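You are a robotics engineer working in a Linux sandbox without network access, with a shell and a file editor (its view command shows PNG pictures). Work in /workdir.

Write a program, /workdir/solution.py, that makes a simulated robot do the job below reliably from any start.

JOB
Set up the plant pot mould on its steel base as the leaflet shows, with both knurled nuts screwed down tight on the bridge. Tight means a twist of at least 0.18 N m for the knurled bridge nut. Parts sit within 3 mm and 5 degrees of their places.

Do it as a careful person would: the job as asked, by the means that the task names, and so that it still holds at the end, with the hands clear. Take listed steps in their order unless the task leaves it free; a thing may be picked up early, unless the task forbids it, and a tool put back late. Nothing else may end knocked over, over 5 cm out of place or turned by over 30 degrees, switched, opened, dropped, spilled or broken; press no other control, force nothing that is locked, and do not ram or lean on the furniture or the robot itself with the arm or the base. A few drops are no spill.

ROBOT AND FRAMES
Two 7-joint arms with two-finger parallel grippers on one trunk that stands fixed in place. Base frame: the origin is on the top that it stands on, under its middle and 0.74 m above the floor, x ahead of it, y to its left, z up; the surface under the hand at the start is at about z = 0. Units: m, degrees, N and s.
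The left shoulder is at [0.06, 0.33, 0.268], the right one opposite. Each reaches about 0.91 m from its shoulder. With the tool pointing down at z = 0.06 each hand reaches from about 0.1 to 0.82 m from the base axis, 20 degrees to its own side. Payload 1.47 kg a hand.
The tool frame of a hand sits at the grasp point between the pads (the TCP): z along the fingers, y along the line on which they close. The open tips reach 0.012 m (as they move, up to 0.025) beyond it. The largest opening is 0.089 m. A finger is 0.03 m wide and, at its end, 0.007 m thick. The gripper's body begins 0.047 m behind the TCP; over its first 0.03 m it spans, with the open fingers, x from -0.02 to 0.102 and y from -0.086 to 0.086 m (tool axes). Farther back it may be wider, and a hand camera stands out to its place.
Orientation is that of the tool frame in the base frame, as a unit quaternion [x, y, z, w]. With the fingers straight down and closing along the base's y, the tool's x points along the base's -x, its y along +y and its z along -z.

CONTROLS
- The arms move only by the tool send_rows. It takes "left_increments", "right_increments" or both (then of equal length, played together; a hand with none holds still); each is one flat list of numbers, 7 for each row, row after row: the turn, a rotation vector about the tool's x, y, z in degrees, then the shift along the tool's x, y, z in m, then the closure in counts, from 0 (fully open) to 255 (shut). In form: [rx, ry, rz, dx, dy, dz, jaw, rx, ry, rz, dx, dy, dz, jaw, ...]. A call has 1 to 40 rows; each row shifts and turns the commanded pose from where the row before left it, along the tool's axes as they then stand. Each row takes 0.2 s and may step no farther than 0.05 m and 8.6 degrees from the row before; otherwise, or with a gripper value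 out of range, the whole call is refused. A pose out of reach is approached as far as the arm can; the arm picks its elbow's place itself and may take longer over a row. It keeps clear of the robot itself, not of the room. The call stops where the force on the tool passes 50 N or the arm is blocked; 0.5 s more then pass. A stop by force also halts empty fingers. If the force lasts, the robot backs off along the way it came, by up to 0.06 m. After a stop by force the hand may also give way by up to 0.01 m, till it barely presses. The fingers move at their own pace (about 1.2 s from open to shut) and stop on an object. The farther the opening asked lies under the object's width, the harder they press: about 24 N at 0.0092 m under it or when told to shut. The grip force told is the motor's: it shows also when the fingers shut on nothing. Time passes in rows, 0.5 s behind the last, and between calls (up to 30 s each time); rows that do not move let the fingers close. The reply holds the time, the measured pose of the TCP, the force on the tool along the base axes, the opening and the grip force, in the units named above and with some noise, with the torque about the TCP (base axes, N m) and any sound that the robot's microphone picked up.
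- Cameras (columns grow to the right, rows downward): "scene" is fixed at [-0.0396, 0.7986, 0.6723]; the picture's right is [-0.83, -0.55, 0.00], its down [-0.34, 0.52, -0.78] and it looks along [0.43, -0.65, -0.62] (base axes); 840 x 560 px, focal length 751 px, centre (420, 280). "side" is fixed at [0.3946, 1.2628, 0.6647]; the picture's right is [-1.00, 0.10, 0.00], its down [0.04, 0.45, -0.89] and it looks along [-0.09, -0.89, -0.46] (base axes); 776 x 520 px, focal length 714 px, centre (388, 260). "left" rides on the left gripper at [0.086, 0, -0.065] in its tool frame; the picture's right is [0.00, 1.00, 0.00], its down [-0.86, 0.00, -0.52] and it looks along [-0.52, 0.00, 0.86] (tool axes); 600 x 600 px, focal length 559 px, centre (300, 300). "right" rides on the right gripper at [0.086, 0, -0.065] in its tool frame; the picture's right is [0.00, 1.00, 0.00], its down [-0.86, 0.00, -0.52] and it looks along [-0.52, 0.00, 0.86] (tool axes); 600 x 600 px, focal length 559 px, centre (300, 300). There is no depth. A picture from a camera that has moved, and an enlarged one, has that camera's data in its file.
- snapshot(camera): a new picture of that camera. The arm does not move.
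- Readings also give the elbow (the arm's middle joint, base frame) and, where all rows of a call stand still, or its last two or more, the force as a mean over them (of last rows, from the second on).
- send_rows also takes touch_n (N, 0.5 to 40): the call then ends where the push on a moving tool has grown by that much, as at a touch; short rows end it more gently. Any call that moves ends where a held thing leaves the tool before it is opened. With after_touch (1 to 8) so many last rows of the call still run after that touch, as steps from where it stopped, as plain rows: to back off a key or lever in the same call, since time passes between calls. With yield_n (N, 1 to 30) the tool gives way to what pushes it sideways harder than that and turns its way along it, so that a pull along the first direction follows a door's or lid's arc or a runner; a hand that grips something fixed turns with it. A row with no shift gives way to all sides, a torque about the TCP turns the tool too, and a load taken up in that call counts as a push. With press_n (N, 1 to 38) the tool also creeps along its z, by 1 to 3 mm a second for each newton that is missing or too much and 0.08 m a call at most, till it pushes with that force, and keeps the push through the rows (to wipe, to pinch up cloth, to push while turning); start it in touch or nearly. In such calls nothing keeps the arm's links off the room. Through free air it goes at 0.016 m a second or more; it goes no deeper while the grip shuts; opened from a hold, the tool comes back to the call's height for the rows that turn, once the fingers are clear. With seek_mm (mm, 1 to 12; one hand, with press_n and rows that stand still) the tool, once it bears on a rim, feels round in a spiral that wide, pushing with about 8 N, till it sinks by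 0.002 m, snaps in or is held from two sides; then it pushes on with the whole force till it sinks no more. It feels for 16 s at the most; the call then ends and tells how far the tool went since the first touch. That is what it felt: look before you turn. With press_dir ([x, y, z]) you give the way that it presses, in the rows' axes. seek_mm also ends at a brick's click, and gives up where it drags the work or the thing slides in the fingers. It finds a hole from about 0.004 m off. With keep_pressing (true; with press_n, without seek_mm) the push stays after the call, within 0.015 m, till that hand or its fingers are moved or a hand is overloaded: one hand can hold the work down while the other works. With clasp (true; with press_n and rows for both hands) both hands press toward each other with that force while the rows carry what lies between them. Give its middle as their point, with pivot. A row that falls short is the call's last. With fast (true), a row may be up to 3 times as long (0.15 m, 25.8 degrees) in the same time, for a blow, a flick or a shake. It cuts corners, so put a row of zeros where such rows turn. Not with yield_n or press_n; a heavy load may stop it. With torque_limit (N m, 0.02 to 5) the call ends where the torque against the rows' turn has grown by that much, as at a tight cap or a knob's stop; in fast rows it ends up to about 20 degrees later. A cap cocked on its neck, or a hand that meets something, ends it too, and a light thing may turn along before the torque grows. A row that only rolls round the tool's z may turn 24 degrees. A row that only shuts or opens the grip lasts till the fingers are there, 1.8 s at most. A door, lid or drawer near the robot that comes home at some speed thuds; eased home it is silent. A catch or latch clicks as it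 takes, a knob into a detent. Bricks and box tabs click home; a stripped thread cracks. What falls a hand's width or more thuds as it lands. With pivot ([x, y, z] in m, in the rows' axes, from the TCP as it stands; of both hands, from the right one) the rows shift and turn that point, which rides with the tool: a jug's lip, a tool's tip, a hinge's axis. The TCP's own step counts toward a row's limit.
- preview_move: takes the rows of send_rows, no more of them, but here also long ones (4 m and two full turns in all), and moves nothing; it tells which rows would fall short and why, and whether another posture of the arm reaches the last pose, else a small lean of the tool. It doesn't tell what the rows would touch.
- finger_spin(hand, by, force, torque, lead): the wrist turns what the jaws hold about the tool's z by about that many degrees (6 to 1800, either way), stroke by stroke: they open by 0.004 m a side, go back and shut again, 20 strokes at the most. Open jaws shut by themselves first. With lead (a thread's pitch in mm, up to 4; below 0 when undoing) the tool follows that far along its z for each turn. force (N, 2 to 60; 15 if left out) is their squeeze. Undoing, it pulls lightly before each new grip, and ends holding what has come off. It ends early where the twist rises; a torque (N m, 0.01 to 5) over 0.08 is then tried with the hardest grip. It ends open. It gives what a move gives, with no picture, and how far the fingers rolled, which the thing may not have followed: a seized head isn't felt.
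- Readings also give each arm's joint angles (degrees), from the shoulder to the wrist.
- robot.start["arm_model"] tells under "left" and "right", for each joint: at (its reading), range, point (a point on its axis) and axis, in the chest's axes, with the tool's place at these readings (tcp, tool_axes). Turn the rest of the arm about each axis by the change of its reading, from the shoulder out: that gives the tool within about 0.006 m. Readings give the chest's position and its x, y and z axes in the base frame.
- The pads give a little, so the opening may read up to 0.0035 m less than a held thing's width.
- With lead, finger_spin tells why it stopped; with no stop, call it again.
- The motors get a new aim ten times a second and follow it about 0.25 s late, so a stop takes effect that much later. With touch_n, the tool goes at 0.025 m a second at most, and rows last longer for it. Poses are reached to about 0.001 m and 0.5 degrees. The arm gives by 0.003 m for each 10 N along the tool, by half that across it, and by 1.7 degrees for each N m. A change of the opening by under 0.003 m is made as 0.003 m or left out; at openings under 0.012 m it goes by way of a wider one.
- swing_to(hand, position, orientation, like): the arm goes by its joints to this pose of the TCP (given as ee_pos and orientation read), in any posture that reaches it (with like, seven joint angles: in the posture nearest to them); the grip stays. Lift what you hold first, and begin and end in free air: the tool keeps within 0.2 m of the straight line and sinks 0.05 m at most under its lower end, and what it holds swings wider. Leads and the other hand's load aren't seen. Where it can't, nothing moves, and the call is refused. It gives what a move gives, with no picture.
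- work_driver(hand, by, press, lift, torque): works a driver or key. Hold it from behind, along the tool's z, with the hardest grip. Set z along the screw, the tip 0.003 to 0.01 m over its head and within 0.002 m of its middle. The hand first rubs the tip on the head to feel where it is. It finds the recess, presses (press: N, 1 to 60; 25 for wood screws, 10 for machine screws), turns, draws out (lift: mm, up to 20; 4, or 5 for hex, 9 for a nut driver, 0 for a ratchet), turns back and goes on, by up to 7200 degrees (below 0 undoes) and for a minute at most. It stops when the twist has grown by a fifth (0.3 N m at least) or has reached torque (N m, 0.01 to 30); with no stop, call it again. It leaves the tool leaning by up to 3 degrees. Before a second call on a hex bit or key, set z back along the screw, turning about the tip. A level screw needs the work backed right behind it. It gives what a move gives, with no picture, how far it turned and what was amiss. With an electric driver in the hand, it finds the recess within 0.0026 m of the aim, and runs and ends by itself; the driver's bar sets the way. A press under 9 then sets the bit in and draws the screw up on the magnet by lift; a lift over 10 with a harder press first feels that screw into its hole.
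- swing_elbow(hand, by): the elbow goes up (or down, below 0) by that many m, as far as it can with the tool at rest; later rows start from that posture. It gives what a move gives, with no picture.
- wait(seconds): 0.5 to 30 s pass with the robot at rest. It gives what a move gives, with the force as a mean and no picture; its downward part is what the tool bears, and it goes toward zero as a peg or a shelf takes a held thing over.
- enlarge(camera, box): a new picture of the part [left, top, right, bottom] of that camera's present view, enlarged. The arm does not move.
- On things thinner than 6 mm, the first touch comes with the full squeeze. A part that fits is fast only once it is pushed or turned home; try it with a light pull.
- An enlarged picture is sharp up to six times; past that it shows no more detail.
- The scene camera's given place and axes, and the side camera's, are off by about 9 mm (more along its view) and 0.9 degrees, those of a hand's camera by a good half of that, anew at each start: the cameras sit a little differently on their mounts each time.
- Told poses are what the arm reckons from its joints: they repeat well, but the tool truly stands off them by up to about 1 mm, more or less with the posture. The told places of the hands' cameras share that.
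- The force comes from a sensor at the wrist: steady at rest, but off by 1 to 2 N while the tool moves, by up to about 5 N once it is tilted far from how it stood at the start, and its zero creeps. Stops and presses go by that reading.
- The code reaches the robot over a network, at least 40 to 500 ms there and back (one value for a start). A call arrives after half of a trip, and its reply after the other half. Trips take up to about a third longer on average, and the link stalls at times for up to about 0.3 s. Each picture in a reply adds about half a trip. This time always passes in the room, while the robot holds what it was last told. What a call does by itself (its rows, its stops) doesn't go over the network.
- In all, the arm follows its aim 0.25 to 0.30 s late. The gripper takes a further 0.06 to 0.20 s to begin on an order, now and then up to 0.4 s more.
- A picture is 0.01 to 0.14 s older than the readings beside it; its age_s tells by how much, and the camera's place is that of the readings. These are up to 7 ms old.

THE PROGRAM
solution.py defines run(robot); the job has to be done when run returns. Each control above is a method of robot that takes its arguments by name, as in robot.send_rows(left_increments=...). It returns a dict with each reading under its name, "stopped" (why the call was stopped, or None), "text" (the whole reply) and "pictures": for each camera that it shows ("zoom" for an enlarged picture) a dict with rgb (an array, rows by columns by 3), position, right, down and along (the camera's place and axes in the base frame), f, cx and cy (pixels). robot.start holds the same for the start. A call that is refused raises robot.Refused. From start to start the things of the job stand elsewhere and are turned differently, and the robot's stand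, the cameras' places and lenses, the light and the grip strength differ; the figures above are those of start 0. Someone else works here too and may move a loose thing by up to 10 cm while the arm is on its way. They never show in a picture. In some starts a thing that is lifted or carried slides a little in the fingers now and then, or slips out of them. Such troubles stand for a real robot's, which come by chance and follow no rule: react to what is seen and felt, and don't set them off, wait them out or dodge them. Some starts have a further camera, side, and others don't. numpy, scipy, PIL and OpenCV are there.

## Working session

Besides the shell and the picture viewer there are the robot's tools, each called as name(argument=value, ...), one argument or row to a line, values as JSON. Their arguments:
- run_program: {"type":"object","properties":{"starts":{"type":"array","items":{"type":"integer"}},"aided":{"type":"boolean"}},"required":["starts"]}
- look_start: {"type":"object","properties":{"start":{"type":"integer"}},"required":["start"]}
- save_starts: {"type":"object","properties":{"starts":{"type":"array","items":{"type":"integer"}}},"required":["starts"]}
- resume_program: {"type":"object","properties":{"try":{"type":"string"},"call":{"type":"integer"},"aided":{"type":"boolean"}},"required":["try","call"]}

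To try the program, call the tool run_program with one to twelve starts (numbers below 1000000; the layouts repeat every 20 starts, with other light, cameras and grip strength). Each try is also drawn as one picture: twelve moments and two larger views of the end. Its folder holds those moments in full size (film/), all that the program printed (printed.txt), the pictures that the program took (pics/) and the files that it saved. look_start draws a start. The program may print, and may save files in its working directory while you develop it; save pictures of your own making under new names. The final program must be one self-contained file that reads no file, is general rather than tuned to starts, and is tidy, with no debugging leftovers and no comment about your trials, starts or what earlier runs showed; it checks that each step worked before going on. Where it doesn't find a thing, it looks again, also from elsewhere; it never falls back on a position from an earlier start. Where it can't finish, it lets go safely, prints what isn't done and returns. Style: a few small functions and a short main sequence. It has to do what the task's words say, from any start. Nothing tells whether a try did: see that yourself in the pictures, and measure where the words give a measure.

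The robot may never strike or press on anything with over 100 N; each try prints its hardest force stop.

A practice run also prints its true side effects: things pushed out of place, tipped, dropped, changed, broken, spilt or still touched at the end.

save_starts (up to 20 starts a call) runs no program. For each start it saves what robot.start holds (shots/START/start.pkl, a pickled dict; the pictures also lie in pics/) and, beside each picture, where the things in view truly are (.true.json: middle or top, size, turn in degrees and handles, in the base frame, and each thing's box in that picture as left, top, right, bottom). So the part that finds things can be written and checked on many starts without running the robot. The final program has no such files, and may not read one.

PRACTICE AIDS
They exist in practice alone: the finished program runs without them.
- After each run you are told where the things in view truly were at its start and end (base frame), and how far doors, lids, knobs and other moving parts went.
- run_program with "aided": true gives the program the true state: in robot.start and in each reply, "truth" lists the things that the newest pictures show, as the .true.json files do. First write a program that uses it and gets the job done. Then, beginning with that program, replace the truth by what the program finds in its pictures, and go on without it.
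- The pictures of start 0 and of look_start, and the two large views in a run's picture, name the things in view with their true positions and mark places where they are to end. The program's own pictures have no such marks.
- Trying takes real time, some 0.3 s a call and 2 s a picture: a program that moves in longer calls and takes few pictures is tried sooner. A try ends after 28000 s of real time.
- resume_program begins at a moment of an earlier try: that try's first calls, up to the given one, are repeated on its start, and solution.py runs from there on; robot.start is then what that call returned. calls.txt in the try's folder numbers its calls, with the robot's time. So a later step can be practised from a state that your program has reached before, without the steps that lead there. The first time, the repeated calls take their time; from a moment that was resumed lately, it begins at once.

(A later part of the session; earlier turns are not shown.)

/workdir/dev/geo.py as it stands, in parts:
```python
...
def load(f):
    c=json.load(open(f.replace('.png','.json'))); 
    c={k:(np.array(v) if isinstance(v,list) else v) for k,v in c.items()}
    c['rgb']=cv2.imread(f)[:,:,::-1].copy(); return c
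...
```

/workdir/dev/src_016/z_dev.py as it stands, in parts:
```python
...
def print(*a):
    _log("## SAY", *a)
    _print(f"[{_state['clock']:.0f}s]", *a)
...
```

```bash
cd /workdir && grep -v "      fit" runs/023_start14/log.txt | awk '/## take nut/{n++} n>=2' | cut -c1-250 | grep -v "settle v[0-9]* \(half\|base\) q 0.[012]" | head -90
```

```text
[892s 930r] ## take nut right
[893s 931r]   right at [485.9  57.   36. ] yaw -29.8 tilt [-0.28 -0.16] F [-0.3  0.2  0.3] gap 27.6 J [40, 34, 2, 102, -3, 43, -106] 
[895s 934r]   right at [485.2  57.  172.8] yaw -29.8 tilt [-0.31 -0.27] F [-0.6 -0.2  0.1] gap 0.0 J [39, 23, 4, 96, -2, 61, -106] ['heard: thud', 'stopped in row 7 (right hand): the held thing left the tool; the commanded pose is now the measured on
[896s 934r]   right at [485.2  57.  172.7] yaw -29.8 tilt [-0.17 -0.19] F [-0.3 -0.2  0.1] gap 13.9 J [39, 23, 4, 96, -2, 61, -106] 
[898s 935r]   right at [484.6  56.9 213.5] yaw -29.8 tilt [-0.17 -0.19] F [-0.2 -0.1  0. ] gap 13.9 J [38, 21, 5, 92, -2, 67, -106] 
[898s 935r] ## SAY Looking again: the nut isn't in the fingers.
[900s 936r]   right at [484.8  56.9 269.8] yaw -29.8 tilt [-0.17 -0.19] F [-0.2  0.1  0. ] gap 13.9 J [38, 20, 5, 85, -2, 76, -106] 
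[902s 937r]   right at [ 430.4 -330.4  329.2] yaw -179.9 tilt [ 0.11 -0.11] F [-0.5  0.3  0.2] gap 13.9 J [0, -21, 0, 121, 0, 80, 0] 
[904s 938r]   left at [469.  420.4 330.1] yaw 179.9 tilt [0.   0.11] F [-0.1 -0.4  0. ] gap 37.7 J [-12, -12, 0, 112, 0, 79, -12] 
[906s 939r]   left at [469.  420.3 330. ] yaw 180.0 tilt [0.   0.11] F [ 0.  -0.4  0. ] gap 88.8 J [-12, -12, 0, 112, 0, 79, -12] 
[907s 939r]   left at [469.  420.3 330. ] yaw 180.0 tilt [0.   0.11] F [ 0.1 -0.6 -0.1] gap 88.8 J [-12, -12, 0, 112, 0, 79, -12] 
[907s 940r] view 74 left tool [469.  420.3 330. ] yaw 180.0 tilt [0.   0.11] gap 88.8
[910s 941r]   left at [470.6 181.1 330.2] yaw 180.0 tilt [0.   0.11] F [-0.1 -0.4 -0.1] gap 88.8 J [19, -8, 1, 109, 0, 79, 20] 
[911s 942r]   left at [470.6 181.  330.1] yaw -180.0 tilt [0.11 0.11] F [ 0.  -0.4 -0.1] gap 88.8 J [19, -8, 1, 109, 0, 79, 20] 
[911s 942r] view 75 left tool [470.6 181.  330.1] yaw -180.0 tilt [0.11 0.11] gap 88.8
[914s 944r]   left at [364.  541.6 329.9] yaw -145.0 tilt [ 0.03 -0.11] F [-0.1 -0.4 -0.1] gap 88.8 J [-34, -21, -1, 121, 0, 80, 0] 
[915s 944r]   right at [ 470.8 -148.6  329.2] yaw -179.7 tilt [-0.11 -0.  ] F [-0.4  0.  -0.3] gap 13.9 J [22, -6, 2, 107, 0, 79, 23] 
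[917s 945r]   right at [ 470.9 -150.   329.9] yaw 179.9 tilt [-0.   -0.11] F [0.  0.3 0.5] gap 88.8 J [21, -6, 2, 107, 0, 79, 24] 
[918s 946r]   right at [ 470.9 -149.9  329.8] yaw 179.9 tilt [-0.   -0.11] F [0.1 0.2 0.2] gap 88.8 J [21, -6, 2, 107, 0, 79, 24] 
[918s 946r] view 76 right tool [ 470.9 -149.9  329.8] yaw 179.9 tilt [-0.   -0.11] gap 88.8
[920s 947r]   right at [470.7  60.5 329.7] yaw 179.9 tilt [-0.11 -0.11] F [-0.4  0.5  0.5] gap 88.8 J [43, 18, 1, 77, 0, 85, 44] 
[921s 948r]   right at [470.7  60.4 329.6] yaw 179.9 tilt [-0.   -0.11] F [-0.3  0.4  0.4] gap 88.8 J [43, 18, 1, 77, 0, 85, 44] 
[921s 948r] view 77 right tool [470.7  60.4 329.6] yaw 179.9 tilt [-0.   -0.11] gap 88.8
[921s 969r]    settle v75 base q 0.58 [213.3 135.4   8.9] yaw 165.1 tilt [ 0.21 -0.02] by [ 1.8  0.1 -0.1 -0.2 -0.   0.1]
[921s 969r]    settle v77 base q 0.66 [214.2 134.2   9. ] yaw 165.5 tilt [0.3  0.14] by [ 0.5  1.   0.  -0.3 -0.2  0.5]
[921s 971r] #  find base [214.2 134.2   9. ] yaw 165.5 tilt [0.3  0.14]
[921s 971r]    settle v77 nut q 0.50 [514.8  92.1   9. ] yaw -0.0 tilt [0.01 0.01] by [-0.2  2.1  0.   0.   0.  -0. ]
[921s 971r]    settle v75 nut q 0.42 [512.8  93.3   9. ] yaw 0.0 tilt [-0.    0.02] by [-2.2 -1.7  0.  -0.   0.   0. ]
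[921s 971r]    settle v75 nut q 0.01 [297.4 118.  116. ] yaw 165.5 tilt [-0.   -0.02] by [-9.2 -5.7  7.3  0.3  0.2  0. ]
[921s 971r]    settle v77 nut q 0.01 [298.5 114.3 116. ] yaw 165.5 tilt [-0.04 -0.02] by [-11.2  -2.4   7.3   0.3   0.2   0. ]
[921s 971r] #  find nut [514.8  92.1   9. ] yaw -0.0 tilt [0.01 0.01]
[946s 982r]   right at [ 430.6 -329.4  329.7] yaw 179.9 tilt [-0.   -0.11] F [-0.3 -0.1  0.5] gap 88.8 J [0, -21, 0, 121, 0, 80, 0] 
[950s 984r]   left at [515.9  91.2 270.2] yaw 0.2 tilt [0.11 0.11] F [ 0.  -0.4  0.2] gap 88.8 J [24, 7, 4, 101, -1, 72, -152] 
[953s 985r]   left at [515.1  92.3 270.3] yaw 0.1 tilt [0.11 0.11] F [ 0.  -0.6  0.1] gap 42.5 J [23, 7, 4, 101, -1, 72, -152] 
[954s 986r]   left at [515.   92.2 270.2] yaw 0.1 tilt [0.11 0.11] F [ 0.  -0.5  0.1] gap 42.5 J [23, 7, 4, 101, -1, 72, -152] 
[954s 986r] view 78 left tool [515.   92.2 270.2] yaw 0.1 tilt [0.11 0.11] gap 42.5
[954s 987r]    settle v78 nut q 0.27 [510.4  92.7   9. ] yaw -0.0 tilt [-0.01  0.02] by [-4.4  0.5 -0.  -0.   0.  -0. ]
[954s 987r] ## SAY Looking again: the nut isn't where it was.
[958s 988r]   left at [469.6 420.2 330.3] yaw 179.9 tilt [-0.   -0.11] F [ 0.2 -0.6 -0.1] gap 42.5 J [-10, -12, -3, 112, 0, 79, -12] 
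[960s 989r]   left at [469.8 419.9 330.3] yaw 179.9 tilt [-0.   -0.11] F [ 0.3 -0.6  0. ] gap 88.3 J [-10, -12, -3, 112, 0, 79, -12] 
[961s 990r]   left at [469.9 419.9 330.3] yaw 179.9 tilt [-0.   -0.11] F [ 0.2 -0.6  0. ] gap 88.3 J [-10, -12, -3, 112, 0, 79, -12] 
[961s 990r] view 79 left tool [469.9 419.9 330.3] yaw 179.9 tilt [-0.   -0.11] gap 88.3
[963s 992r]   left at [470.4 181.6 329.9] yaw 179.9 tilt [-0.   -0.11] F [-0.1 -0.7  0. ] gap 88.3 J [20, -8, 0, 109, 0, 79, 20] 
[964s 992r]   left at [470.3 181.5 330. ] yaw 179.9 tilt [-0.   -0.11] F [ 0.  -0.6  0.1] gap 88.3 J [20, -8, 0, 109, 0, 79, 20] 
[964s 993r] view 80 left tool [470.3 181.5 330. ] yaw 179.9 tilt [-0.   -0.11] gap 88.3
[966s 994r]   left at [362.9 543.1 329.8] yaw -144.7 tilt [-0.03  0.11] F [ 0.2 -0.5  0.1] gap 88.3 J [-34, -21, -1, 121, 0, 80, 0] 
[968s 994r]   right at [ 469.9 -148.3  330. ] yaw 180.0 tilt [-0.23  0.  ] F [-0.4  0.1 -0.5] gap 88.8 J [22, -6, 2, 107, 0, 79, 24] 
[969s 995r]   right at [ 470.5 -149.2  330. ] yaw 179.9 tilt [-0.   -0.11] F [-0.3 -0.1 -0.4] gap 88.8 J [22, -6, 2, 107, 0, 79, 24] 
[969s 995r] view 81 right tool [ 470.5 -149.2  330. ] yaw 179.9 tilt [-0.   -0.11] gap 88.8
[970s 996r]   right at [469.7  61.4 329.4] yaw 179.9 tilt [-0.11 -0.11] F [-0.5  0.   0. ] gap 88.8 J [43, 18, 1, 77, 0, 85, 44] 
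[972s 997r]   right at [469.9  60.8 330.3] yaw 179.9 tilt [-0.   -0.11] F [-0.3  0.2  0. ] gap 88.8 J [43, 18, 1, 77, 0, 85, 44] 
[972s 998r] view 82 right tool [469.9  60.8 330.3] yaw 179.9 tilt [-0.   -0.11] gap 88.8
[972s 1017r]    settle v82 base q 0.66 [214.  134.3   9. ] yaw 165.5 tilt [0.3  0.13] by [ 0.8  0.9  0.  -0.3 -0.2  0.5]
[972s 1018r]    settle v80 base q 0.57 [213.8 135.1   8.8] yaw 165.1 tilt [ 0.16 -0.42] by [ 1.2  0.3 -0.2 -0.3  0.4  0.1]
[972s 1019r] #  find base [214.  134.3   9. ] yaw 165.5 tilt [0.3  0.13]
[972s 1019r]    settle v82 nut q 0.52 [514.5  92.2   9.1] yaw -0.0 tilt [-0.02  0.01] by [-0.5  2.2  0.1 -0.   0.  -0. ]
[972s 1019r]    settle v80 nut q 0.45 [512.8  93.2   9. ] yaw 0.0 tilt [-0.    0.03] by [-2.2 -1.8  0.  -0.   0.   0. ]
[972s 1020r]    settle v80 nut q 0.01 [296.7 117.6 116. ] yaw 165.5 tilt [ 0.02 -0.  ] by [-8.9 -5.1  7.2  0.2  0.2  0. ]
[972s 1020r]    settle v82 nut q 0.01 [286.8 114.9 109. ] yaw 165.5 tilt [0.3  0.12] by [ 0.   0.1  0.3 -0.   0.   0. ]
[972s 1020r] #  find nut [514.5  92.2   9.1] yaw -0.0 tilt [-0.02  0.01]
[996s 1029r]   right at [ 429.6 -329.8  329.9] yaw 179.8 tilt [ 0.23 -0.23] F [-0.3 -0.2  0.4] gap 88.8 J [0, -21, 0, 121, 0, 80, 0] 
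[1000s 1031r]   left at [514.3  93.3 269.6] yaw -0.1 tilt [ 0.11 -0.  ] F [-0.2 -0.4  0.3] gap 88.3 J [23, 7, 5, 102, -1, 72, -152] 
[1002s 1032r]   left at [514.4  91.8 269.8] yaw 0.0 tilt [ 0.11 -0.  ] F [-0.3 -0.5  0.1] gap 42.0 J [23, 7, 5, 102, -1, 72, -152] 
[1003s 1032r]   left at [514.3  91.9 269.8] yaw 0.0 tilt [ 0.11 -0.  ] F [-0.3 -0.4  0. ] gap 42.0 J [23, 7, 5, 102, -1, 72, -152] 
[1003s 1033r] view 83 left tool [514.3  91.9 269.8] yaw 0.0 tilt [ 0.11 -0.  ] gap 42.0
[1003s 1033r]    settle v83 nut q 0.23 [514.5  92.3   9. ] yaw -0.0 tilt [-0.03  0.01] by [-0.1  0.1 -0.1 -0.  -0.  -0. ]
[1003s 1033r] ## SAY Looking again: the nut isn't where it was.
[1007s 1035r]   left at [469.9 419.8 329.9] yaw -179.9 tilt [-0.  0.] F [-0.1 -0.8  0.1] gap 42.0 J [-11, -12, -2, 112, 0, 79, -12] 
[1009s 1036r]   left at [469.9 419.8 329.9] yaw 180.0 tilt [0. 0.] F [-0.1 -0.7  0. ] gap 88.8 J [-11, -12, -2, 112, 0, 79, -12] 
[1010s 1036r]   left at [469.9 419.8 329.9] yaw 180.0 tilt [0. 0.] F [-0.1 -0.9 -0.1] gap 88.8 J [-11, -12, -2, 112, 0, 79, -12] 
[1010s 1037r] view 84 left tool [469.9 419.8 329.9] yaw 180.0 tilt [0. 0.] gap 88.8
[1012s 1038r]   left at [470.5 181.  330. ] yaw -179.9 tilt [-0.  0.] F [-0.3 -0.6  0.2] gap 88.8 J [19, -8, 1, 109, 0, 79, 20] 
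[1014s 1039r]   left at [470.5 180.8 330.1] yaw 180.0 tilt [0. 0.] F [-0.2 -0.5  0.3] gap 88.8 J [19, -8, 1, 109, 0, 79, 20] 
[1014s 1039r] view 85 left tool [470.5 180.8 330.1] yaw 180.0 tilt [0. 0.] gap 88.8
[1016s 1041r]   left at [363.1 541.8 329.4] yaw -145.2 tilt [-0.18  0.18] F [-0.3 -0.8 -0.1] gap 88.8 J [-34, -21, -1, 121, 0, 80, 0] 
[1019s 1042r]   right at [ 470.5 -150.7  329.4] yaw 179.9 tilt [-0.   -0.11] F [-0.5  0.1  0.1] gap 88.8 J [23, -6, 1, 107, 0, 79, 24] 
[1020s 1042r]   right at [ 470.3 -150.5  329.4] yaw 179.9 tilt [-0.   -0.11] F [-0.5 -0.1  0. ] gap 88.8 J [23, -6, 1, 107, 0, 79, 24] 
[1020s 1043r] view 86 right tool [ 470.3 -150.5  329.4] yaw 179.9 tilt [-0.   -0.11] gap 88.8
[1021s 1044r]   right at [470.4  59.9 330. ] yaw 179.9 tilt [-0.11 -0.11] F [-0.4 -0.2  0. ] gap 88.8 J [42, 18, 1, 77, -1, 85, 44] 
[1022s 1044r]   right at [470.3  59.4 329.9] yaw 179.9 tilt [-0.   -0.11] F [-0.7 -0.3  0.1] gap 88.8 J [42, 18, 1, 77, 0, 85, 44] 
[1022s 1045r] view 87 right tool [470.3  59.4 329.9] yaw 179.9 tilt [-0.   -0.11] gap 88.8
[1022s 1064r]    settle v87 base q 0.63 [214.7 134.4   9.1] yaw 165.3 tilt [ 0.22 -0.05] by [ 0.2  0.7  0.1 -0.2 -0.   0.3]
[1022s 1065r]    settle v85 base q 0.59 [214.1 135.2   8.7] yaw 165.1 tilt [ 0.19 -0.73] by [ 0.9  0.1 -0.3 -0.4  0.7  0.1]
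[1022s 1066r] #  find base [214.7 134.4   9.1] yaw 165.3 tilt [ 0.22 -0.05]
[1022s 1066r]    settle v87 nut q 0.53 [514.7  92.2   9.1] yaw -0.0 tilt [-0.01  0.02] by [-0.3  2.2  0.1 -0.   0.  -0. ]
[1022s 1066r]    settle v85 nut q 0.45 [512.8  93.3   9. ] yaw 0.0 tilt [-0.01  0.03] by [-2.2 -1.7  0.  -0.   0.   0. ]
[1022s 1066r]    settle v85 nut q 0.02 [296.5 117.4 116. ] yaw 165.3 tilt [-0.  0.] by [-8.5 -4.8  6.9  0.2  0.  -0. ]
[1022s 1066r]    settle v87 nut q 0.01 [292.6 115.2 109. ] yaw 165.3 tilt [-0.03  0.  ] by [-5.2 -1.6 -0.1  0.3  0.   0. ]
[1022s 1066r] #  find nut [514.7  92.2   9.1] yaw -0.0 tilt [-0.01  0.02]
[1046s 1076r]   right at [ 429.8 -331.7  330.2] yaw 179.9 tilt [ 0.23 -0.23] F [-0.3  0.3  0.2] gap 88.8 J [0, -21, 0, 121, 0, 80, 0] 
```

```bash
cd /workdir && grep -v "      fit" runs/023_start14/log.txt | tail -42 | cut -c1-260; python3 - <<'EOF'
import pickle,cv2,numpy as np,glob
r='/workdir/runs/023_start14/'
def im(n): return cv2.imdecode(pickle.load(open(r+f'v{n:03d}.pkl','rb'))['png'],1)
last=int(sorted(glob.glob(r+'v*.pkl'))[-1][-7:-4])
print(last)
ims=[im(n) for n in (77,78,last-3,last-2,last-1,last)]
cv2.imwrite('/workdir/dev/a.png',np.vstack([np.hstack(ims[:3]),np.hstack(ims[3:])]))
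EOF
```

```text
[1314s 1324r]    settle v117 nut q 0.01 [287.1 115.1 109. ] yaw 165.6 tilt [ 0.2  -0.08] by [-0.  -0.1 -0.2  0.   0.   0. ]
[1314s 1324r] #  find nut [514.4  92.1   9. ] yaw -0.0 tilt [-0.    0.02]
[1336s 1333r]   right at [ 430.8 -329.2  330.5] yaw 179.9 tilt [-0.   -0.11] F [-0.1  0.   0.1] gap 88.8 J [0, -21, 0, 121, 0, 80, 0] 
[1341s 1335r]   left at [514.7  92.2 269.8] yaw 0.1 tilt [0.11 0.  ] F [-0.8 -0.8  0.5] gap 88.3 J [24, 7, 4, 102, -1, 72, -152] 
[1342s 1336r]   left at [514.7  92.2 269.8] yaw 0.1 tilt [0.11 0.  ] F [-0.9 -0.8  0.5] gap 42.5 J [24, 7, 4, 102, -1, 72, -152] 
[1343s 1336r]   left at [514.7  92.2 269.8] yaw 0.1 tilt [0.11 0.  ] F [-1.1 -0.8  0.5] gap 42.5 J [24, 7, 4, 102, -1, 72, -152] 
[1343s 1337r] view 118 left tool [514.7  92.2 269.8] yaw 0.1 tilt [0.11 0.  ] gap 42.5
[1343s 1337r]    settle v118 nut q 0.28 [514.4  92.3   9. ] yaw -0.0 tilt [-0.02  0.01] by [-0.   0.1 -0.1 -0.  -0.  -0. ]
[1353s 1341r]   left at [513.8  92.3  58.4] yaw 0.0 tilt [0.11 0.11] F [-0.9 -0.8  0.7] gap 42.5 J [26, 22, 2, 118, -1, 40, -152] 
[1354s 1342r]   left at [513.8  92.3  58.7] yaw 0.0 tilt [ 0.11 -0.  ] F [-0.9 -0.8  0.7] gap 42.5 J [26, 22, 2, 118, -1, 40, -152] 
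[1354s 1342r] view 119 left tool [513.8  92.3  58.7] yaw 0.0 tilt [ 0.11 -0.  ] gap 42.5
[1354s 1343r]    settle v119 nut q 0.29 [514.4  92.5   9.1] yaw -0.0 tilt [-0.03  0.01] by [ 0.   0.2  0.1 -0.   0.   0. ]
[1356s 1343r]   left at [514.9  92.8  36.2] yaw 0.0 tilt [-0.34 -0.23] F [-1.1 -0.9  0.6] gap 42.5 J [26, 25, 2, 119, -1, 36, -152] 
[1356s 1343r] ## take nut left
[1357s 1344r]   left at [514.8  92.7  36.4] yaw 0.0 tilt [-0.34 -0.23] F [-0.7 -0.9  0.7] gap 27.6 J [26, 25, 2, 119, -1, 36, -152] 
[1359s 1346r]   left at [514.5  92.8 171.5] yaw 0.0 tilt [-0.34 -0.11] F [-0.9 -0.8 -0.7] gap 27.6 J [24, 11, 4, 113, -1, 56, -152] 
[1362s 1348r]   left at [396.8  91.  171.6] yaw 67.7 tilt [ 0.22 -0.54] F [-0.7 -1.  -0.2] gap 27.6 J [28, -7, 7, 134, 0, 52, -77] 
[1364s 1350r]   left at [287.  115.6 171.6] yaw 135.5 tilt [-0.09 -0.21] F [-0.9 -0.9 -0.1] gap 27.6 J [28, -28, 15, 153, 8, 55, -8] 
[1365s 1351r]   left at [287.3 115.3 171.8] yaw 135.4 tilt [-0.19 -0.17] F [-0.9 -1.2 -0.3] gap 27.6 J [28, -28, 15, 153, 8, 55, -8] 
[1365s 1351r] view 120 left tool [287.3 115.3 171.8] yaw 135.4 tilt [-0.19 -0.17] gap 27.6
[1365s 1352r] #  hold v120 nut [ 10.5   0.1  -1.6   0.  -22.2  -0. ] in tool [-1.  -0.1 -3.4  0.  22.2 -0. ]
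[1365s 1352r]    settle v120 base q 0.56 [214.4 133.    9.1] yaw 165.0 tilt [ 0.31 -0.5 ] by [-0.1  1.  -0.  -0.2  0.4 -0.7]
[1368s 1354r]   left at [285.5 113.4 147.3] yaw 134.9 tilt [16.35 15.32] F [-0.7 -1.1 -0.1] gap 27.6 J [26, -6, 18, 135, 1, 72, -2] 
[1369s 1354r]   left at [285.5 113.4 147.1] yaw 134.9 tilt [16.24 15.36] F [-0.7 -1.1 -0.1] gap 27.6 J [26, -6, 18, 136, 1, 72, -2] 
[1369s 1355r] view 121 left tool [285.5 113.4 147.1] yaw 134.9 tilt [16.24 15.36] gap 27.6
[1369s 1356r] #  hold v121 nut [  4.    0.1   6.2  -0.  -40.    0. ] in tool [-10.1  -0.1   8.5  -0.   40.    0. ]
[1369s 1356r]    settle v121 base q 0.36 [214.4 133.    9.1] yaw 165.0 tilt [ 0.25 -0.51] by [-0.   0.   0.   0.1  0.   0.1]
[1371s 1358r]   left at [295.5 103.6 148.1] yaw 135.3 tilt [28.15 27.86] F [-0.7 -1.3 -0.4] gap 27.6 J [26, 12, 19, 117, -3, 90, 3] 
[1373s 1360r]   left at [295.6 103.2 138.6] yaw 135.3 tilt [28.11 27.76] F [-0.6 -1.6  0.9] gap 27.6 J [26, 13, 19, 118, -4, 89, 3] ["stopped in row 8 (left hand): the force on the tool changed by as much as was asked; the commanded pose now lies on the row's 
[1376s 1366r]   left at [276.5 103.5 138.3] yaw 45.1 tilt [ 28.25 -28.68] F [-0.6 -1.3  3.2] gap 27.6 J [38, -12, 31, 148, -35, 64, -45] 
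[1378s 1368r]   left at [276.2 104.2 141.8] yaw 45.3 tilt [ 28.25 -28.5 ] F [-0.8  0.1  0.1] gap 27.6 J [39, -12, 31, 148, -34, 64, -46] 
[1378s 1368r] #  seat error nut [ 0.1  0.3  5.4 -0.2  0.4  0.2]
[1378s 1368r] ## in nut False (0, 0) [ 0.1  0.3  5.4 -0.2  0.4  0.2]
[1378s 1369r] ## SAY Looking again: the nut has to be taken another way.
[1380s 1370r]   left at [276.5 104.2 170.1] yaw 45.3 tilt [ 28.25 -28.5 ] F [-0.7  0.2  0. ] gap 27.6 J [39, -16, 30, 147, -31, 68, -50] 
[1382s 1371r]   left at [371.4  52.5 171.2] yaw 24.4 tilt [ 13.66 -35.5 ] F [-1.1  0.1  0.1] gap 27.6 J [34, -10, 23, 143, -48, 48, -65] 
[1383s 1373r]   left at [445.5  29.2 170.4] yaw 0.2 tilt [  0.2  -40.13] F [-1.1 -0.3  0. ] gap 27.6 J [27, -3, 16, 140, -66, 28, -80] 
[1386s 1375r]   left at [445.5  29.2  98.8] yaw 0.2 tilt [  0.32 -40.24] F [-0.9 -0.2  0.9] gap 0.0 J [27, 8, 16, 138, -86, 28, -60] ['stopped in row 4 (left hand): the held thing left the tool; the commanded pose is now the measured one']
[1388s 1376r]   left at [445.6  29.2  98.8] yaw 0.2 tilt [  0.32 -40.24] F [-0.9 -0.2  0.8] gap 13.9 J [27, 8, 16, 138, -86, 28, -60] 
[1389s 1377r]   left at [445.9  29.4 138.4] yaw 0.2 tilt [  0.32 -40.24] F [-1.  -0.2  0.6] gap 13.9 J [27, 2, 16, 139, -75, 28, -71] 
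[1389s 1377r] ## SAY The hands aren't clear: the nut isn't in the fingers.
[1389s 1377r] ## SAY Not done: nut
121
```

View /workdir/dev/a.png

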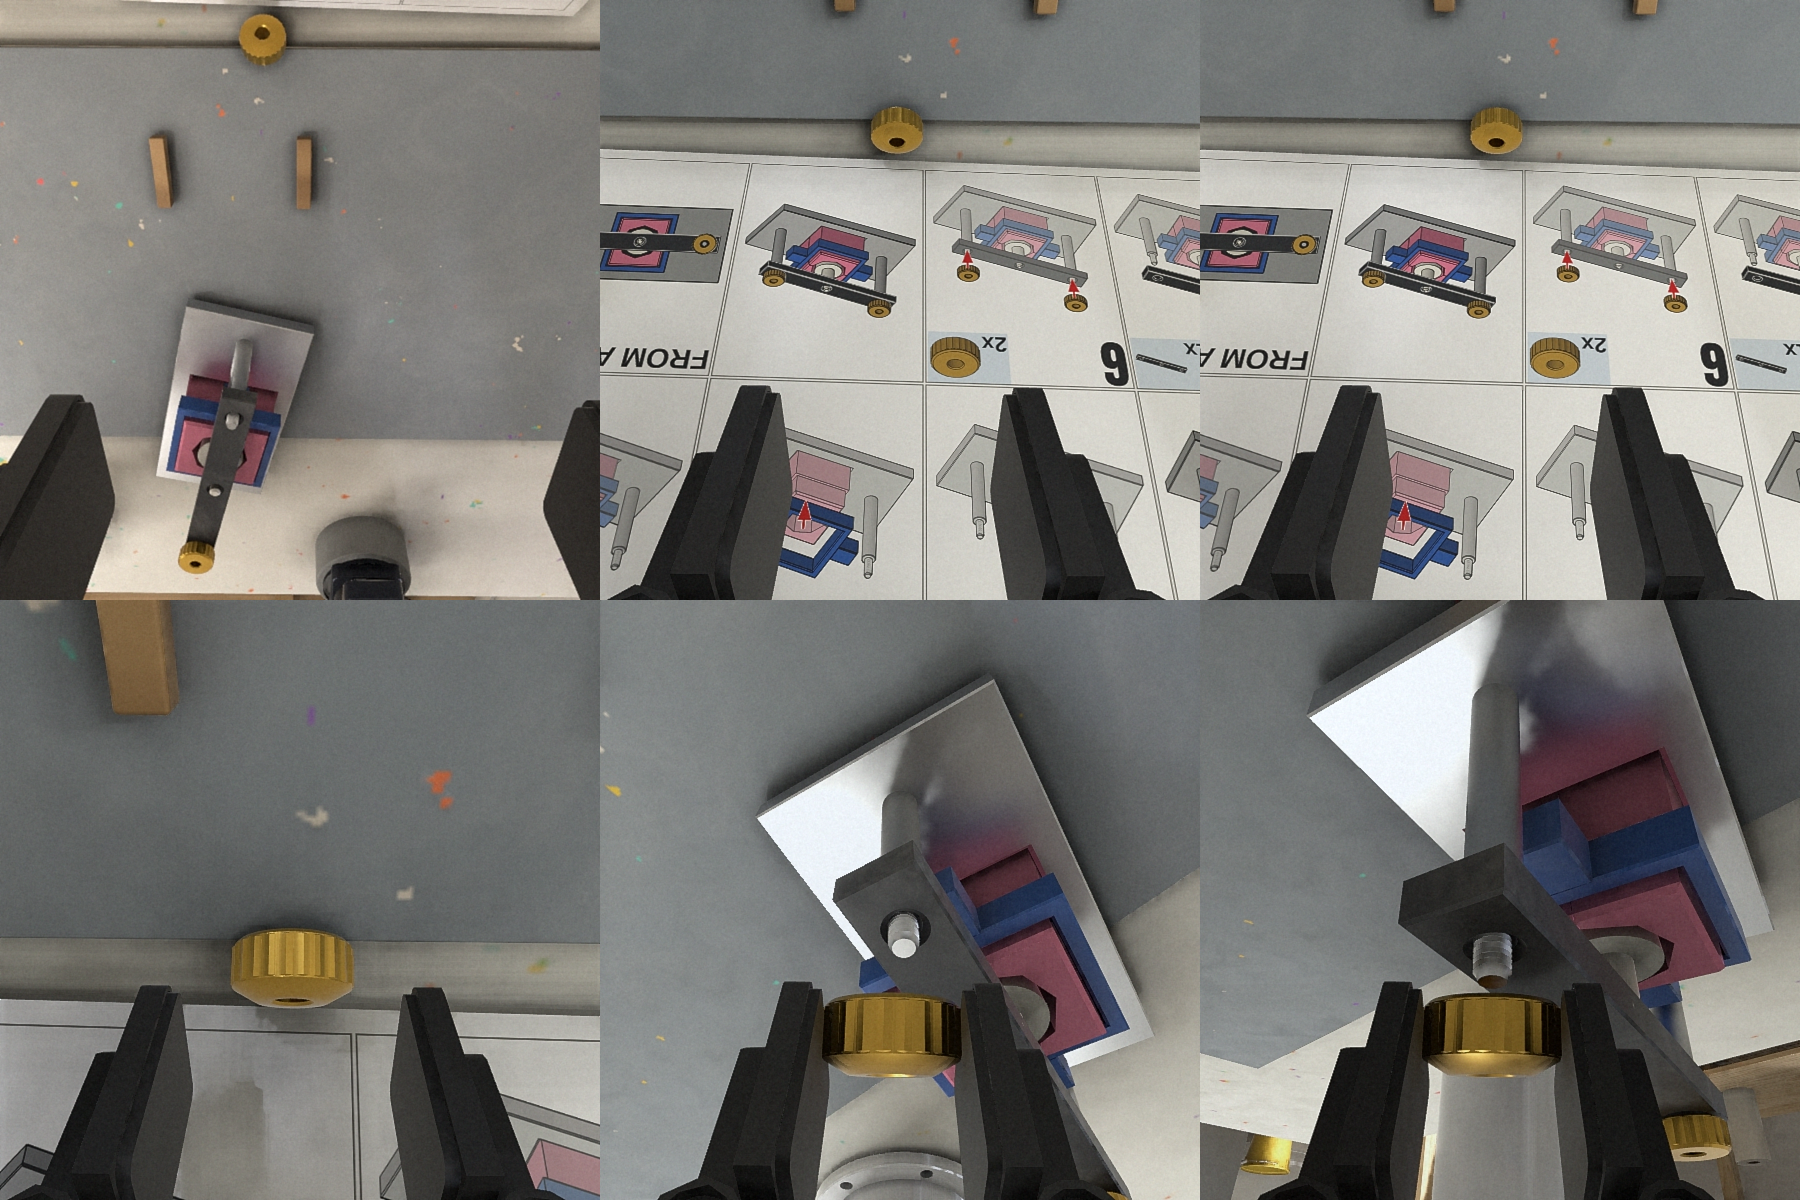

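```bash
cd /workdir && for r in 023_start14 023_start17; do echo == $r; grep -v "      fit\|   settle" runs/$r/log.txt | grep -B6 "SAY.*fingers" | grep -v "left at \[5[01]" | cut -c1-270 | grep "take\|left the tool\|gap [25][0-9].[0-9] J" ; done; grep "find half\|find bridge" runs/023_start14/log.txt runs/023_start17/log.txt | cut -c1-120 | awk -F'[][]' '$2+0>100'
```

```text
== 023_start14
[282s 350r] ## take half right
[283s 352r]   right at [277.3 -73.5  65.2] yaw -14.9 tilt [0.04 0.34] F [-0.4  0.2  0.1] gap 58.1 J [8, -9, 44, 156, 12, 32, -125] 
[287s 357r]   right at [277.6 -73.3 201.9] yaw -14.9 tilt [0.14 0.21] F [ 0.6 -0.2 -0.1] gap 34.1 J [12, -30, 34, 144, 18, 62, -131] ['heard: thud', 'stopped in row 7 (right hand): the held thing left the tool; the commanded pose is now the measured one']
[515s 573r] ## take bridge left
[517s 575r]   left at [428.  116.7  44.5] yaw 89.6 tilt [0.   0.49] F [-0.3 -0.1 -0.1] gap 24.0 J [29, 11, 1, 138, 0, 32, -60] 
[518s 576r]   left at [428.4 116.2 116.4] yaw 89.6 tilt [0.   0.49] F [-0.2  0.  -0.4] gap 0.0 J [28, 2, 2, 135, 0, 44, -61] ['stopped in row 5 (left hand): the held thing left the tool; the commanded pose is now the measured one']
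[892s 930r] ## take nut right
[893s 931r]   right at [485.9  57.   36. ] yaw -29.8 tilt [-0.28 -0.16] F [-0.3  0.2  0.3] gap 27.6 J [40, 34, 2, 102, -3, 43, -106] 
[895s 934r]   right at [485.2  57.  172.8] yaw -29.8 tilt [-0.31 -0.27] F [-0.6 -0.2  0.1] gap 0.0 J [39, 23, 4, 96, -2, 61, -106] ['heard: thud', 'stopped in row 7 (right hand): the held thing left the tool; the commanded pose is now the measured one']
[1380s 1370r]   left at [276.5 104.2 170.1] yaw 45.3 tilt [ 28.25 -28.5 ] F [-0.7  0.2  0. ] gap 27.6 J [39, -16, 30, 147, -31, 68, -50] 
[1382s 1371r]   left at [371.4  52.5 171.2] yaw 24.4 tilt [ 13.66 -35.5 ] F [-1.1  0.1  0.1] gap 27.6 J [34, -10, 23, 143, -48, 48, -65] 
[1383s 1373r]   left at [445.5  29.2 170.4] yaw 0.2 tilt [  0.2  -40.13] F [-1.1 -0.3  0. ] gap 27.6 J [27, -3, 16, 140, -66, 28, -80] 
[1386s 1375r]   left at [445.5  29.2  98.8] yaw 0.2 tilt [  0.32 -40.24] F [-0.9 -0.2  0.9] gap 0.0 J [27, 8, 16, 138, -86, 28, -60] ['stopped in row 4 (left hand): the held thing left the tool; the commanded pose is now the measured one']
== 023_start17
[173s 206r] ## take half left
[176s 208r]   left at [280.9 307.   65.8] yaw -160.8 tilt [ 0.58 -0.02] F [ 0.3 -0.1  0.3] gap 58.3 J [5, -34, 2, 177, 1, 37, 25] 
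[178s 210r]   left at [280.7 306.3 176.8] yaw -160.8 tilt [0.34 0.06] F [-0.1  0.  -0.6] gap 26.7 J [5, -52, 2, 166, 1, 66, 25] ['stopped in row 6 (left hand): the held thing left the tool; the commanded pose is now the measured one']
[311s 349r] ## take half left
[313s 351r]   left at [276.3 -73.3  66.2] yaw 165.1 tilt [-0.08  0.24] F [-0.1 -0.6  0.3] gap 58.1 J [59, 13, 3, 131, -1, 37, 47] 
[315s 353r]   left at [276.8 -72.8 163. ] yaw 165.1 tilt [-0.21  0.14] F [-0.3 -0.3  0.2] gap 25.9 J [58, 2, 4, 126, 0, 52, 47] ['stopped in row 6 (left hand): the held thing left the tool; the commanded pose is now the measured one']
runs/023_start14/log.txt:[182s 244r] #  find half [262.8 302.5   9. ] yaw -70.8 tilt [0.14 0.07]
runs/023_start14/log.txt:[182s 247r] #  find half [295.2 -77.2   9.1] yaw 74.4 tilt [0.   0.11]
runs/023_start14/log.txt:[182s 261r] #  find bridge [429.  116.5  19.1] yaw 89.7 tilt [ 0.02 -0.16]
runs/023_start14/log.txt:[313s 392r] #  find half [296.6 -76.4   9. ] yaw 74.9 tilt [0.08 0.1 ]
runs/023_start14/log.txt:[313s 410r] #  find bridge [427.4 116.5  19.1] yaw 89.4 tilt [ 0.05 -0.11]
runs/023_start14/log.txt:[544s 618r] #  find bridge [428.5 115.8  19. ] yaw 86.6 tilt [ 0.03 -0.09]
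runs/023_start17/log.txt:[120s 160r] #  find half [262.5 301.2   9. ] yaw -70.6 tilt [0.05 0.16]
runs/023_start17/log.txt:[120s 166r] #  find half [296.4 -79.3   9.1] yaw 74.6 tilt [-0.04  0.14]
runs/023_start17/log.txt:[120s 182r] #  find bridge [428.1 116.1  19. ] yaw 89.6 tilt [-0.03 -0.13]
runs/023_start17/log.txt:[204s 250r] #  find half [252.1 295.7   9. ] yaw -76.4 tilt [0.07 0.17]
runs/023_start17/log.txt:[204s 255r] #  find half [296.2 -78.9   9. ] yaw 74.6 tilt [0.09 0.09]
runs/023_start17/log.txt:[204s 271r] #  find bridge [428.9 114.8  19. ] yaw 89.8 tilt [ 0.01 -0.22]
runs/023_start17/log.txt:[343s 394r] #  find half [296.1 -79.3   9. ] yaw 75.0 tilt [0.06 0.15]
runs/023_start17/log.txt:[343s 404r] #  find bridge [427.9 116.2  19. ] yaw 89.5 tilt [ 0.03 -0.14]
```

```bash
cd /workdir && grep -v "      fit" runs/023_start38/log.txt | awk -F'[][s]' '($2>=150 && $2<=180) || ($2>=478 && $2<=570) || ($2>=1085 && $2<=1140)' | grep -v "settle v[0-9]* \(half\|base\|nut\|core\|collar\|bridge\) q 0.[01]" | cut -c1-215 | grep -v "gap 88" | head -120
```

```text
[150s 200r]   right at [177.7 239.3 269.7] yaw 47.2 tilt [-0.5   0.28] F [0.3 0.4 0.1] gap 24.0 J [75, 22, 5, 82, -2, 77, -148] 
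[150s 201r] view 19 right tool [177.7 239.3 269.7] yaw 47.2 tilt [-0.5   0.28] gap 24.0
[150s 201r]    settle v19 base q 0.47 [180.6 242.4   9.2] yaw 91.2 tilt [-0.04 -0.43] by [ 3.  -3.1  0.5 -0.5 -0.2 -1.3]
[157s 204r]   right at [181.3 242.5 151.3] yaw 46.7 tilt [ 0. -0.] F [0.3 0.4 0.1] gap 24.0 J [75, 26, 3, 95, -2, 59, -148] 
[158s 205r]   right at [181.3 242.6 151.4] yaw 46.7 tilt [ 0. -0.] F [0.1 0.4 0.2] gap 24.0 J [75, 26, 3, 95, -2, 59, -148] 
[158s 205r] view 20 right tool [181.3 242.6 151.4] yaw 46.7 tilt [ 0. -0.] gap 24.0
[158s 206r]    settle v20 base q 0.44 [181.  242.3   9.3] yaw 91.1 tilt [ 0.09 -0.58] by [-0.1 -0.3  0.1 -0.2 -0.1 -0. ]
[164s 209r]   right at [181.  242.   44.4] yaw 46.2 tilt [ 0.04 -0.11] F [0.3 0.3 0.1] gap 24.0 J [76, 35, 2, 100, -2, 45, -147] 
[165s 210r]   right at [180.5 242.3  44.3] yaw 45.6 tilt [-0.06 -0.15] F [-1.3  1.8  0.4] gap 10.0 J [76, 35, 2, 100, -2, 45, -146] 
[170s 216r]   right at [180.6 153.5  45.8] yaw 45.8 tilt [ 0.96 -0.22] F [-0.1 12.9  0.6] gap 10.0 J [72, 21, 4, 123, -2, 35, -148] 
[172s 219r]   right at [189.4 152.1  45.7] yaw 46.2 tilt [0.23 0.35] F [2.3 1.2 0.4] gap 10.0 J [71, 22, 4, 122, -2, 36, -150] ["stopped in row 6 (right hand): the force on the tool changed by as much as was asked; 
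[173s 220r]   right at [187.  152.2  45.8] yaw 46.7 tilt [0.22 0.35] F [0.3 0.5 0.4] gap 23.5 J [71, 22, 4, 122, -2, 36, -150] 
[175s 220r]   right at [186.9 153.   86.2] yaw 46.7 tilt [0.22 0.35] F [0.3 0.2 0.3] gap 23.5 J [70, 17, 5, 121, -2, 42, -150] 
[178s 222r]   right at [189.1 154.7 270.1] yaw 46.7 tilt [0.22 0.35] F [ 0.   0.7 -0.3] gap 23.5 J [67, 5, 8, 104, 0, 71, -151] 
[480s 502r]   right at [182.5 151.7 149. ] yaw -82.8 tilt [-0.15 -2.77] F [ 0.   0.1 -0.7] gap 24.0 J [63, 10, 14, 118, -7, 51, -16] 
[481s 503r]   right at [182.2 151.7 149.1] yaw -82.8 tilt [-0.15 -2.77] F [-0.1 -0.1 -0.7] gap 24.0 J [63, 10, 14, 118, -7, 51, -16] 
[481s 504r] view 51 right tool [182.2 151.7 149.1] yaw -82.8 tilt [-0.15 -2.77] gap 24.0
[481s 504r] #  hold v51 bridge [-0.2 -0.  -0.2 -0.   0.2  0.1] in tool [ 0.1 -0.  -0.2  0.   0.2  0.1]
[481s 504r]    settle v51 base q 0.54 [189.5 151.8   9. ] yaw 97.2 tilt [-0.11 -2.94] by [ 0.   0.3  0.1 -0.   0.   0. ]
[483s 506r]   right at [182.  151.9 146.8] yaw -82.3 tilt [-0.43 -3.28] F [ 0.   0.  -0.6] gap 24.0 J [63, 11, 14, 118, -8, 51, -16] 
[487s 511r]   right at [183.7 152.5 121.5] yaw -82.3 tilt [-0.43 -3.28] F [ 0.4 -0.4  0.9] gap 24.0 J [67, 13, 10, 120, -8, 47, -16] ["stopped in row 15 (right hand): the force on the tool changed by as much as was 
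[487s 511r] #  seat error bridge [ 0.6 -0.1 -0.6 -0.3  0.1  0.4]
[487s 511r] ## in bridge True (0, 0) [ 0.6 -0.1 -0.6 -0.3  0.1  0.4]
[488s 513r]   right at [183.7 152.5 121.5] yaw -82.3 tilt [-0.43 -3.28] F [ 0.2 -0.1  0.3] gap 37.5 J [67, 13, 10, 120, -8, 47, -16] 
[490s 514r]   right at [183.7 152.2 161.9] yaw -82.3 tilt [-0.27 -3.27] F [ 0.2  0.4 -0.7] gap 37.5 J [66, 9, 11, 117, -6, 53, -17] 
[491s 514r]   right at [183.6 152.  161.8] yaw -82.3 tilt [-0.43 -3.28] F [ 0.2  0.4 -0.7] gap 37.5 J [66, 9, 11, 117, -6, 53, -17] 
[491s 515r] view 52 right tool [183.6 152.  161.8] yaw -82.3 tilt [-0.43 -3.28] gap 37.5
[491s 515r]    settle v52 base q 0.59 [189.4 151.9   8.8] yaw 97.2 tilt [-0.16 -2.8 ] by [ 0.1  0.1 -0.2  0.1  0.  -0.1]
[491s 516r]    settle v52 bridge q 0.76 [185.  152.8  96.6] yaw 97.6 tilt [-0.05 -3.22] by [ 0.2 -0.   0.3  0.  -0.1  0. ]
[491s 516r] #  seat error bridge [ 0.6 -0.1 -0.1 -0.4 -0.1  0.5]
[491s 518r] ## SAY Looking again: the left arm can't swing to [0.36 0.54 0.33]: it found no way there; nothing moved.
[495s 519r]   right at [183.6 151.9 269.9] yaw -82.3 tilt [-0.43 -3.28] F [-0.3  0.  -0.1] gap 37.5 J [65, 4, 12, 106, -4, 70, -19] 
[498s 520r]   right at [ 430.9 -328.6  330.3] yaw 179.9 tilt [-0.11  0.23] F [ 0.5  0.1 -0.4] gap 37.5 J [0, -21, 0, 121, 0, 80, 0] 
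[509s 527r]   right at [ 470.2 -150.9  329.6] yaw 179.8 tilt [-0.11  0.23] F [0.3 0.1 0.2] gap 37.5 J [22, -6, 2, 107, 0, 79, 24] 
[516s 552r]    settle v54 base q 0.53 [188.1 148.6   9.1] yaw 98.2 tilt [-0.35 -0.48] by [-1.1  2.1  0.1 -0.4  0.4  0.2]
[516s 552r]    settle v56 base q 0.61 [187.3 152.9   9. ] yaw 96.8 tilt [ 0.15 -0.44] by [-2.4 -2.   0.  -0.5 -0.1 -1.2]
[516s 553r] #  find base [187.3 152.9   9. ] yaw 96.8 tilt [ 0.15 -0.44]
[516s 554r]    settle v55 nut q 0.46 [333.7  25.8   9. ] yaw 0.0 tilt [0.01 0.  ] by [-1.3  0.8 -0.   0.   0.   0. ]
[516s 554r]    settle v54 nut q 0.67 [335.9  25.    9. ] yaw -0.0 tilt [0.   0.02] by [ 0.9  0.  -0.   0.   0.  -0. ]
[516s 554r]    settle v56 nut q 0.77 [333.4  26.4   9. ] yaw -0.0 tilt [-0.01  0.03] by [-1.6  1.4  0.  -0.   0.  -0. ]
[516s 554r]    settle v56 nut q 0.66 [378.3 -26.8   9. ] yaw 0.0 tilt [-0.03  0.02] by [-1.7 -1.8  0.  -0.   0.   0. ]
[516s 554r]    settle v55 nut q 0.43 [378.9 -26.9   9. ] yaw 0.0 tilt [-0.    0.01] by [-1.1 -1.9 -0.  -0.   0.   0. ]
[516s 554r]    settle v54 nut q 0.57 [381.3 -27.1   9. ] yaw 0.0 tilt [-0.02 -0.01] by [ 1.3 -2.1 -0.  -0.  -0.   0. ]
[516s 554r] #  find nut [333.4  26.4   9. ] yaw -0.0 tilt [-0.01  0.03]
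[516s 555r]    settle v56 nut q 0.66 [378.3 -26.8   9. ] yaw 0.0 tilt [-0.03  0.02] by [-1.7 -1.8  0.  -0.   0.   0. ]
[516s 555r]    settle v55 nut q 0.43 [378.9 -26.9   9. ] yaw 0.0 tilt [-0.    0.01] by [-1.1 -1.9 -0.  -0.   0.   0. ]
[516s 555r]    settle v54 nut q 0.57 [381.3 -27.1   9. ] yaw 0.0 tilt [-0.02 -0.01] by [ 1.3 -2.1 -0.  -0.  -0.   0. ]
[516s 555r] #  find nut [378.3 -26.8   9. ] yaw 0.0 tilt [-0.03  0.02]
[542s 566r]   right at [333.2  26.5 270.1] yaw -119.9 tilt [0.1  0.06] F [0.2 0.1 0. ] gap 41.6 J [44, -5, 9, 116, 1, 70, -8] 
[544s 567r]   right at [333.2  26.5 270.1] yaw -119.9 tilt [0.1  0.06] F [0.2 0.1 0. ] gap 41.6 J [44, -5, 9, 116, 1, 70, -8] 
[544s 568r] view 57 right tool [333.2  26.5 270.1] yaw -119.9 tilt [0.1  0.06] gap 41.6
[544s 568r]    settle v57 nut q 0.64 [333.6  26.2   9.1] yaw -0.0 tilt [-0.01  0.05] by [ 0.2 -0.2  0.   0.   0.   0. ]
[554s 572r]   right at [333.8  25.6  57.2] yaw -119.9 tilt [-0.06  0.1 ] F [0.1 0.  0.2] gap 41.6 J [43, 13, 9, 133, -3, 35, -5] 
[555s 573r]   right at [333.8  25.7  57.5] yaw -119.9 tilt [0.1  0.06] F [0.  0.2 0.3] gap 41.6 J [43, 13, 9, 133, -3, 35, -5] 
[555s 574r] view 58 right tool [333.8  25.7  57.5] yaw -119.9 tilt [0.1  0.06] gap 41.6
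[555s 574r]    settle v58 nut q 0.68 [333.4  26.1   9.3] yaw 0.0 tilt [-0.02  0.05] by [-0.2 -0.1  0.2 -0.  -0.  -0. ]
[557s 575r]   right at [333.7  25.6  36.3] yaw -120.4 tilt [-0.41  0.03] F [0.  0.1 0.2] gap 41.6 J [44, 16, 9, 133, -5, 32, -3] 
[557s 575r] ## take nut right
[558s 577r]   right at [333.7  25.6  36.5] yaw -120.4 tilt [-0.41  0.03] F [0.  0.2 0.3] gap 28.1 J [44, 16, 9, 133, -5, 32, -3] 
[563s 582r]   right at [333.6  26.8 172.1] yaw -120.4 tilt [-0.41  0.03] F [-0.4 -0.2 -0.6] gap 28.1 J [42, 0, 10, 126, 0, 54, -7] 
[564s 583r]   right at [265.2  59.2 172.3] yaw -116.9 tilt [-0.39 -0.24] F [ 0.3  0.2 -0.3] gap 28.1 J [47, -2, 16, 128, 0, 54, -1] 
[566s 584r]   right at [195.2  79.  171.1] yaw -113.3 tilt [-0.32 -0.76] F [ 0.2  0.3 -0.7] gap 28.1 J [51, -4, 21, 131, 1, 53, 4] 
[567s 585r]   right at [195.2  78.7 171.6] yaw -113.3 tilt [-0.23 -0.7 ] F [ 0.2  0.5 -0.5] gap 28.1 J [51, -4, 21, 131, 1, 53, 4] 
[567s 586r] view 59 right tool [195.2  78.7 171.6] yaw -113.3 tilt [-0.23 -0.7 ] gap 28.1
[567s 586r] #  hold v59 nut [-0.1 -0.2  0.1 -0.1  0.  -0. ] in tool [ 0.2 -0.   0.1  0.   0.1 -0. ]
[567s 587r]    settle v59 base q 0.26 [187.4 152.8   8.9] yaw 96.8 tilt [ 0.2  -0.59] by [-0.1 -0.1 -0.1 -0.1 -0.  -0. ]
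[567s 587r] ## SAY Looking again: the base isn't where it was.
[1116s 1065r]   right at [193.9  77.6 136. ] yaw -96.5 tilt [ 0.35 -0.91] F [0.2 0.4 0. ] gap 41.6 J [38, -1, 34, 134, 0, 46, -11] ['fingers rolled: 721.0', 'strokes: 7', 'stopped: the twist at the wrist rose to the
[1118s 1066r]   right at [193.9  78.1 175.6] yaw -96.6 tilt [ 0.44 -0.84] F [ 0.4 -0.2 -0.5] gap 41.6 J [38, -5, 34, 131, 3, 53, -14] 
[1119s 1066r]   right at [193.7  78.1 175.8] yaw -96.5 tilt [ 0.44 -0.84] F [ 0.6  0.  -0.5] gap 41.6 J [38, -5, 34, 131, 3, 53, -14] 
[1119s 1067r] view 91 right tool [193.7  78.1 175.8] yaw -96.5 tilt [ 0.44 -0.84] gap 41.6
[1119s 1068r]    settle v91 base q 0.22 [186.4 152.1   9. ] yaw 95.7 tilt [-0.29  0.09] by [ 0.6  2.3 -0.1  0.3  0.  -0.9]
[1119s 1068r] ## SAY Looking again: the base isn't where it was.
[1122s 1069r]   right at [194.9  78.  269.8] yaw -96.5 tilt [ 0.35 -0.91] F [ 0.3 -0.1 -0.2] gap 41.6 J [38, -11, 32, 120, 6, 69, -16] 
[1123s 1070r]   right at [ 430.2 -330.3  330.2] yaw -179.9 tilt [ 0.34 -0.11] F [0.4 0.1 0. ] gap 41.6 J [0, -21, 0, 121, 0, 80, 0] 
[1134s 1076r]   right at [ 470.4 -148.2  329.9] yaw -179.9 tilt [-0.23 -0.11] F [ 0.8  0.2 -0.3] gap 41.6 J [22, -6, 2, 107, 0, 79, 24] 
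```

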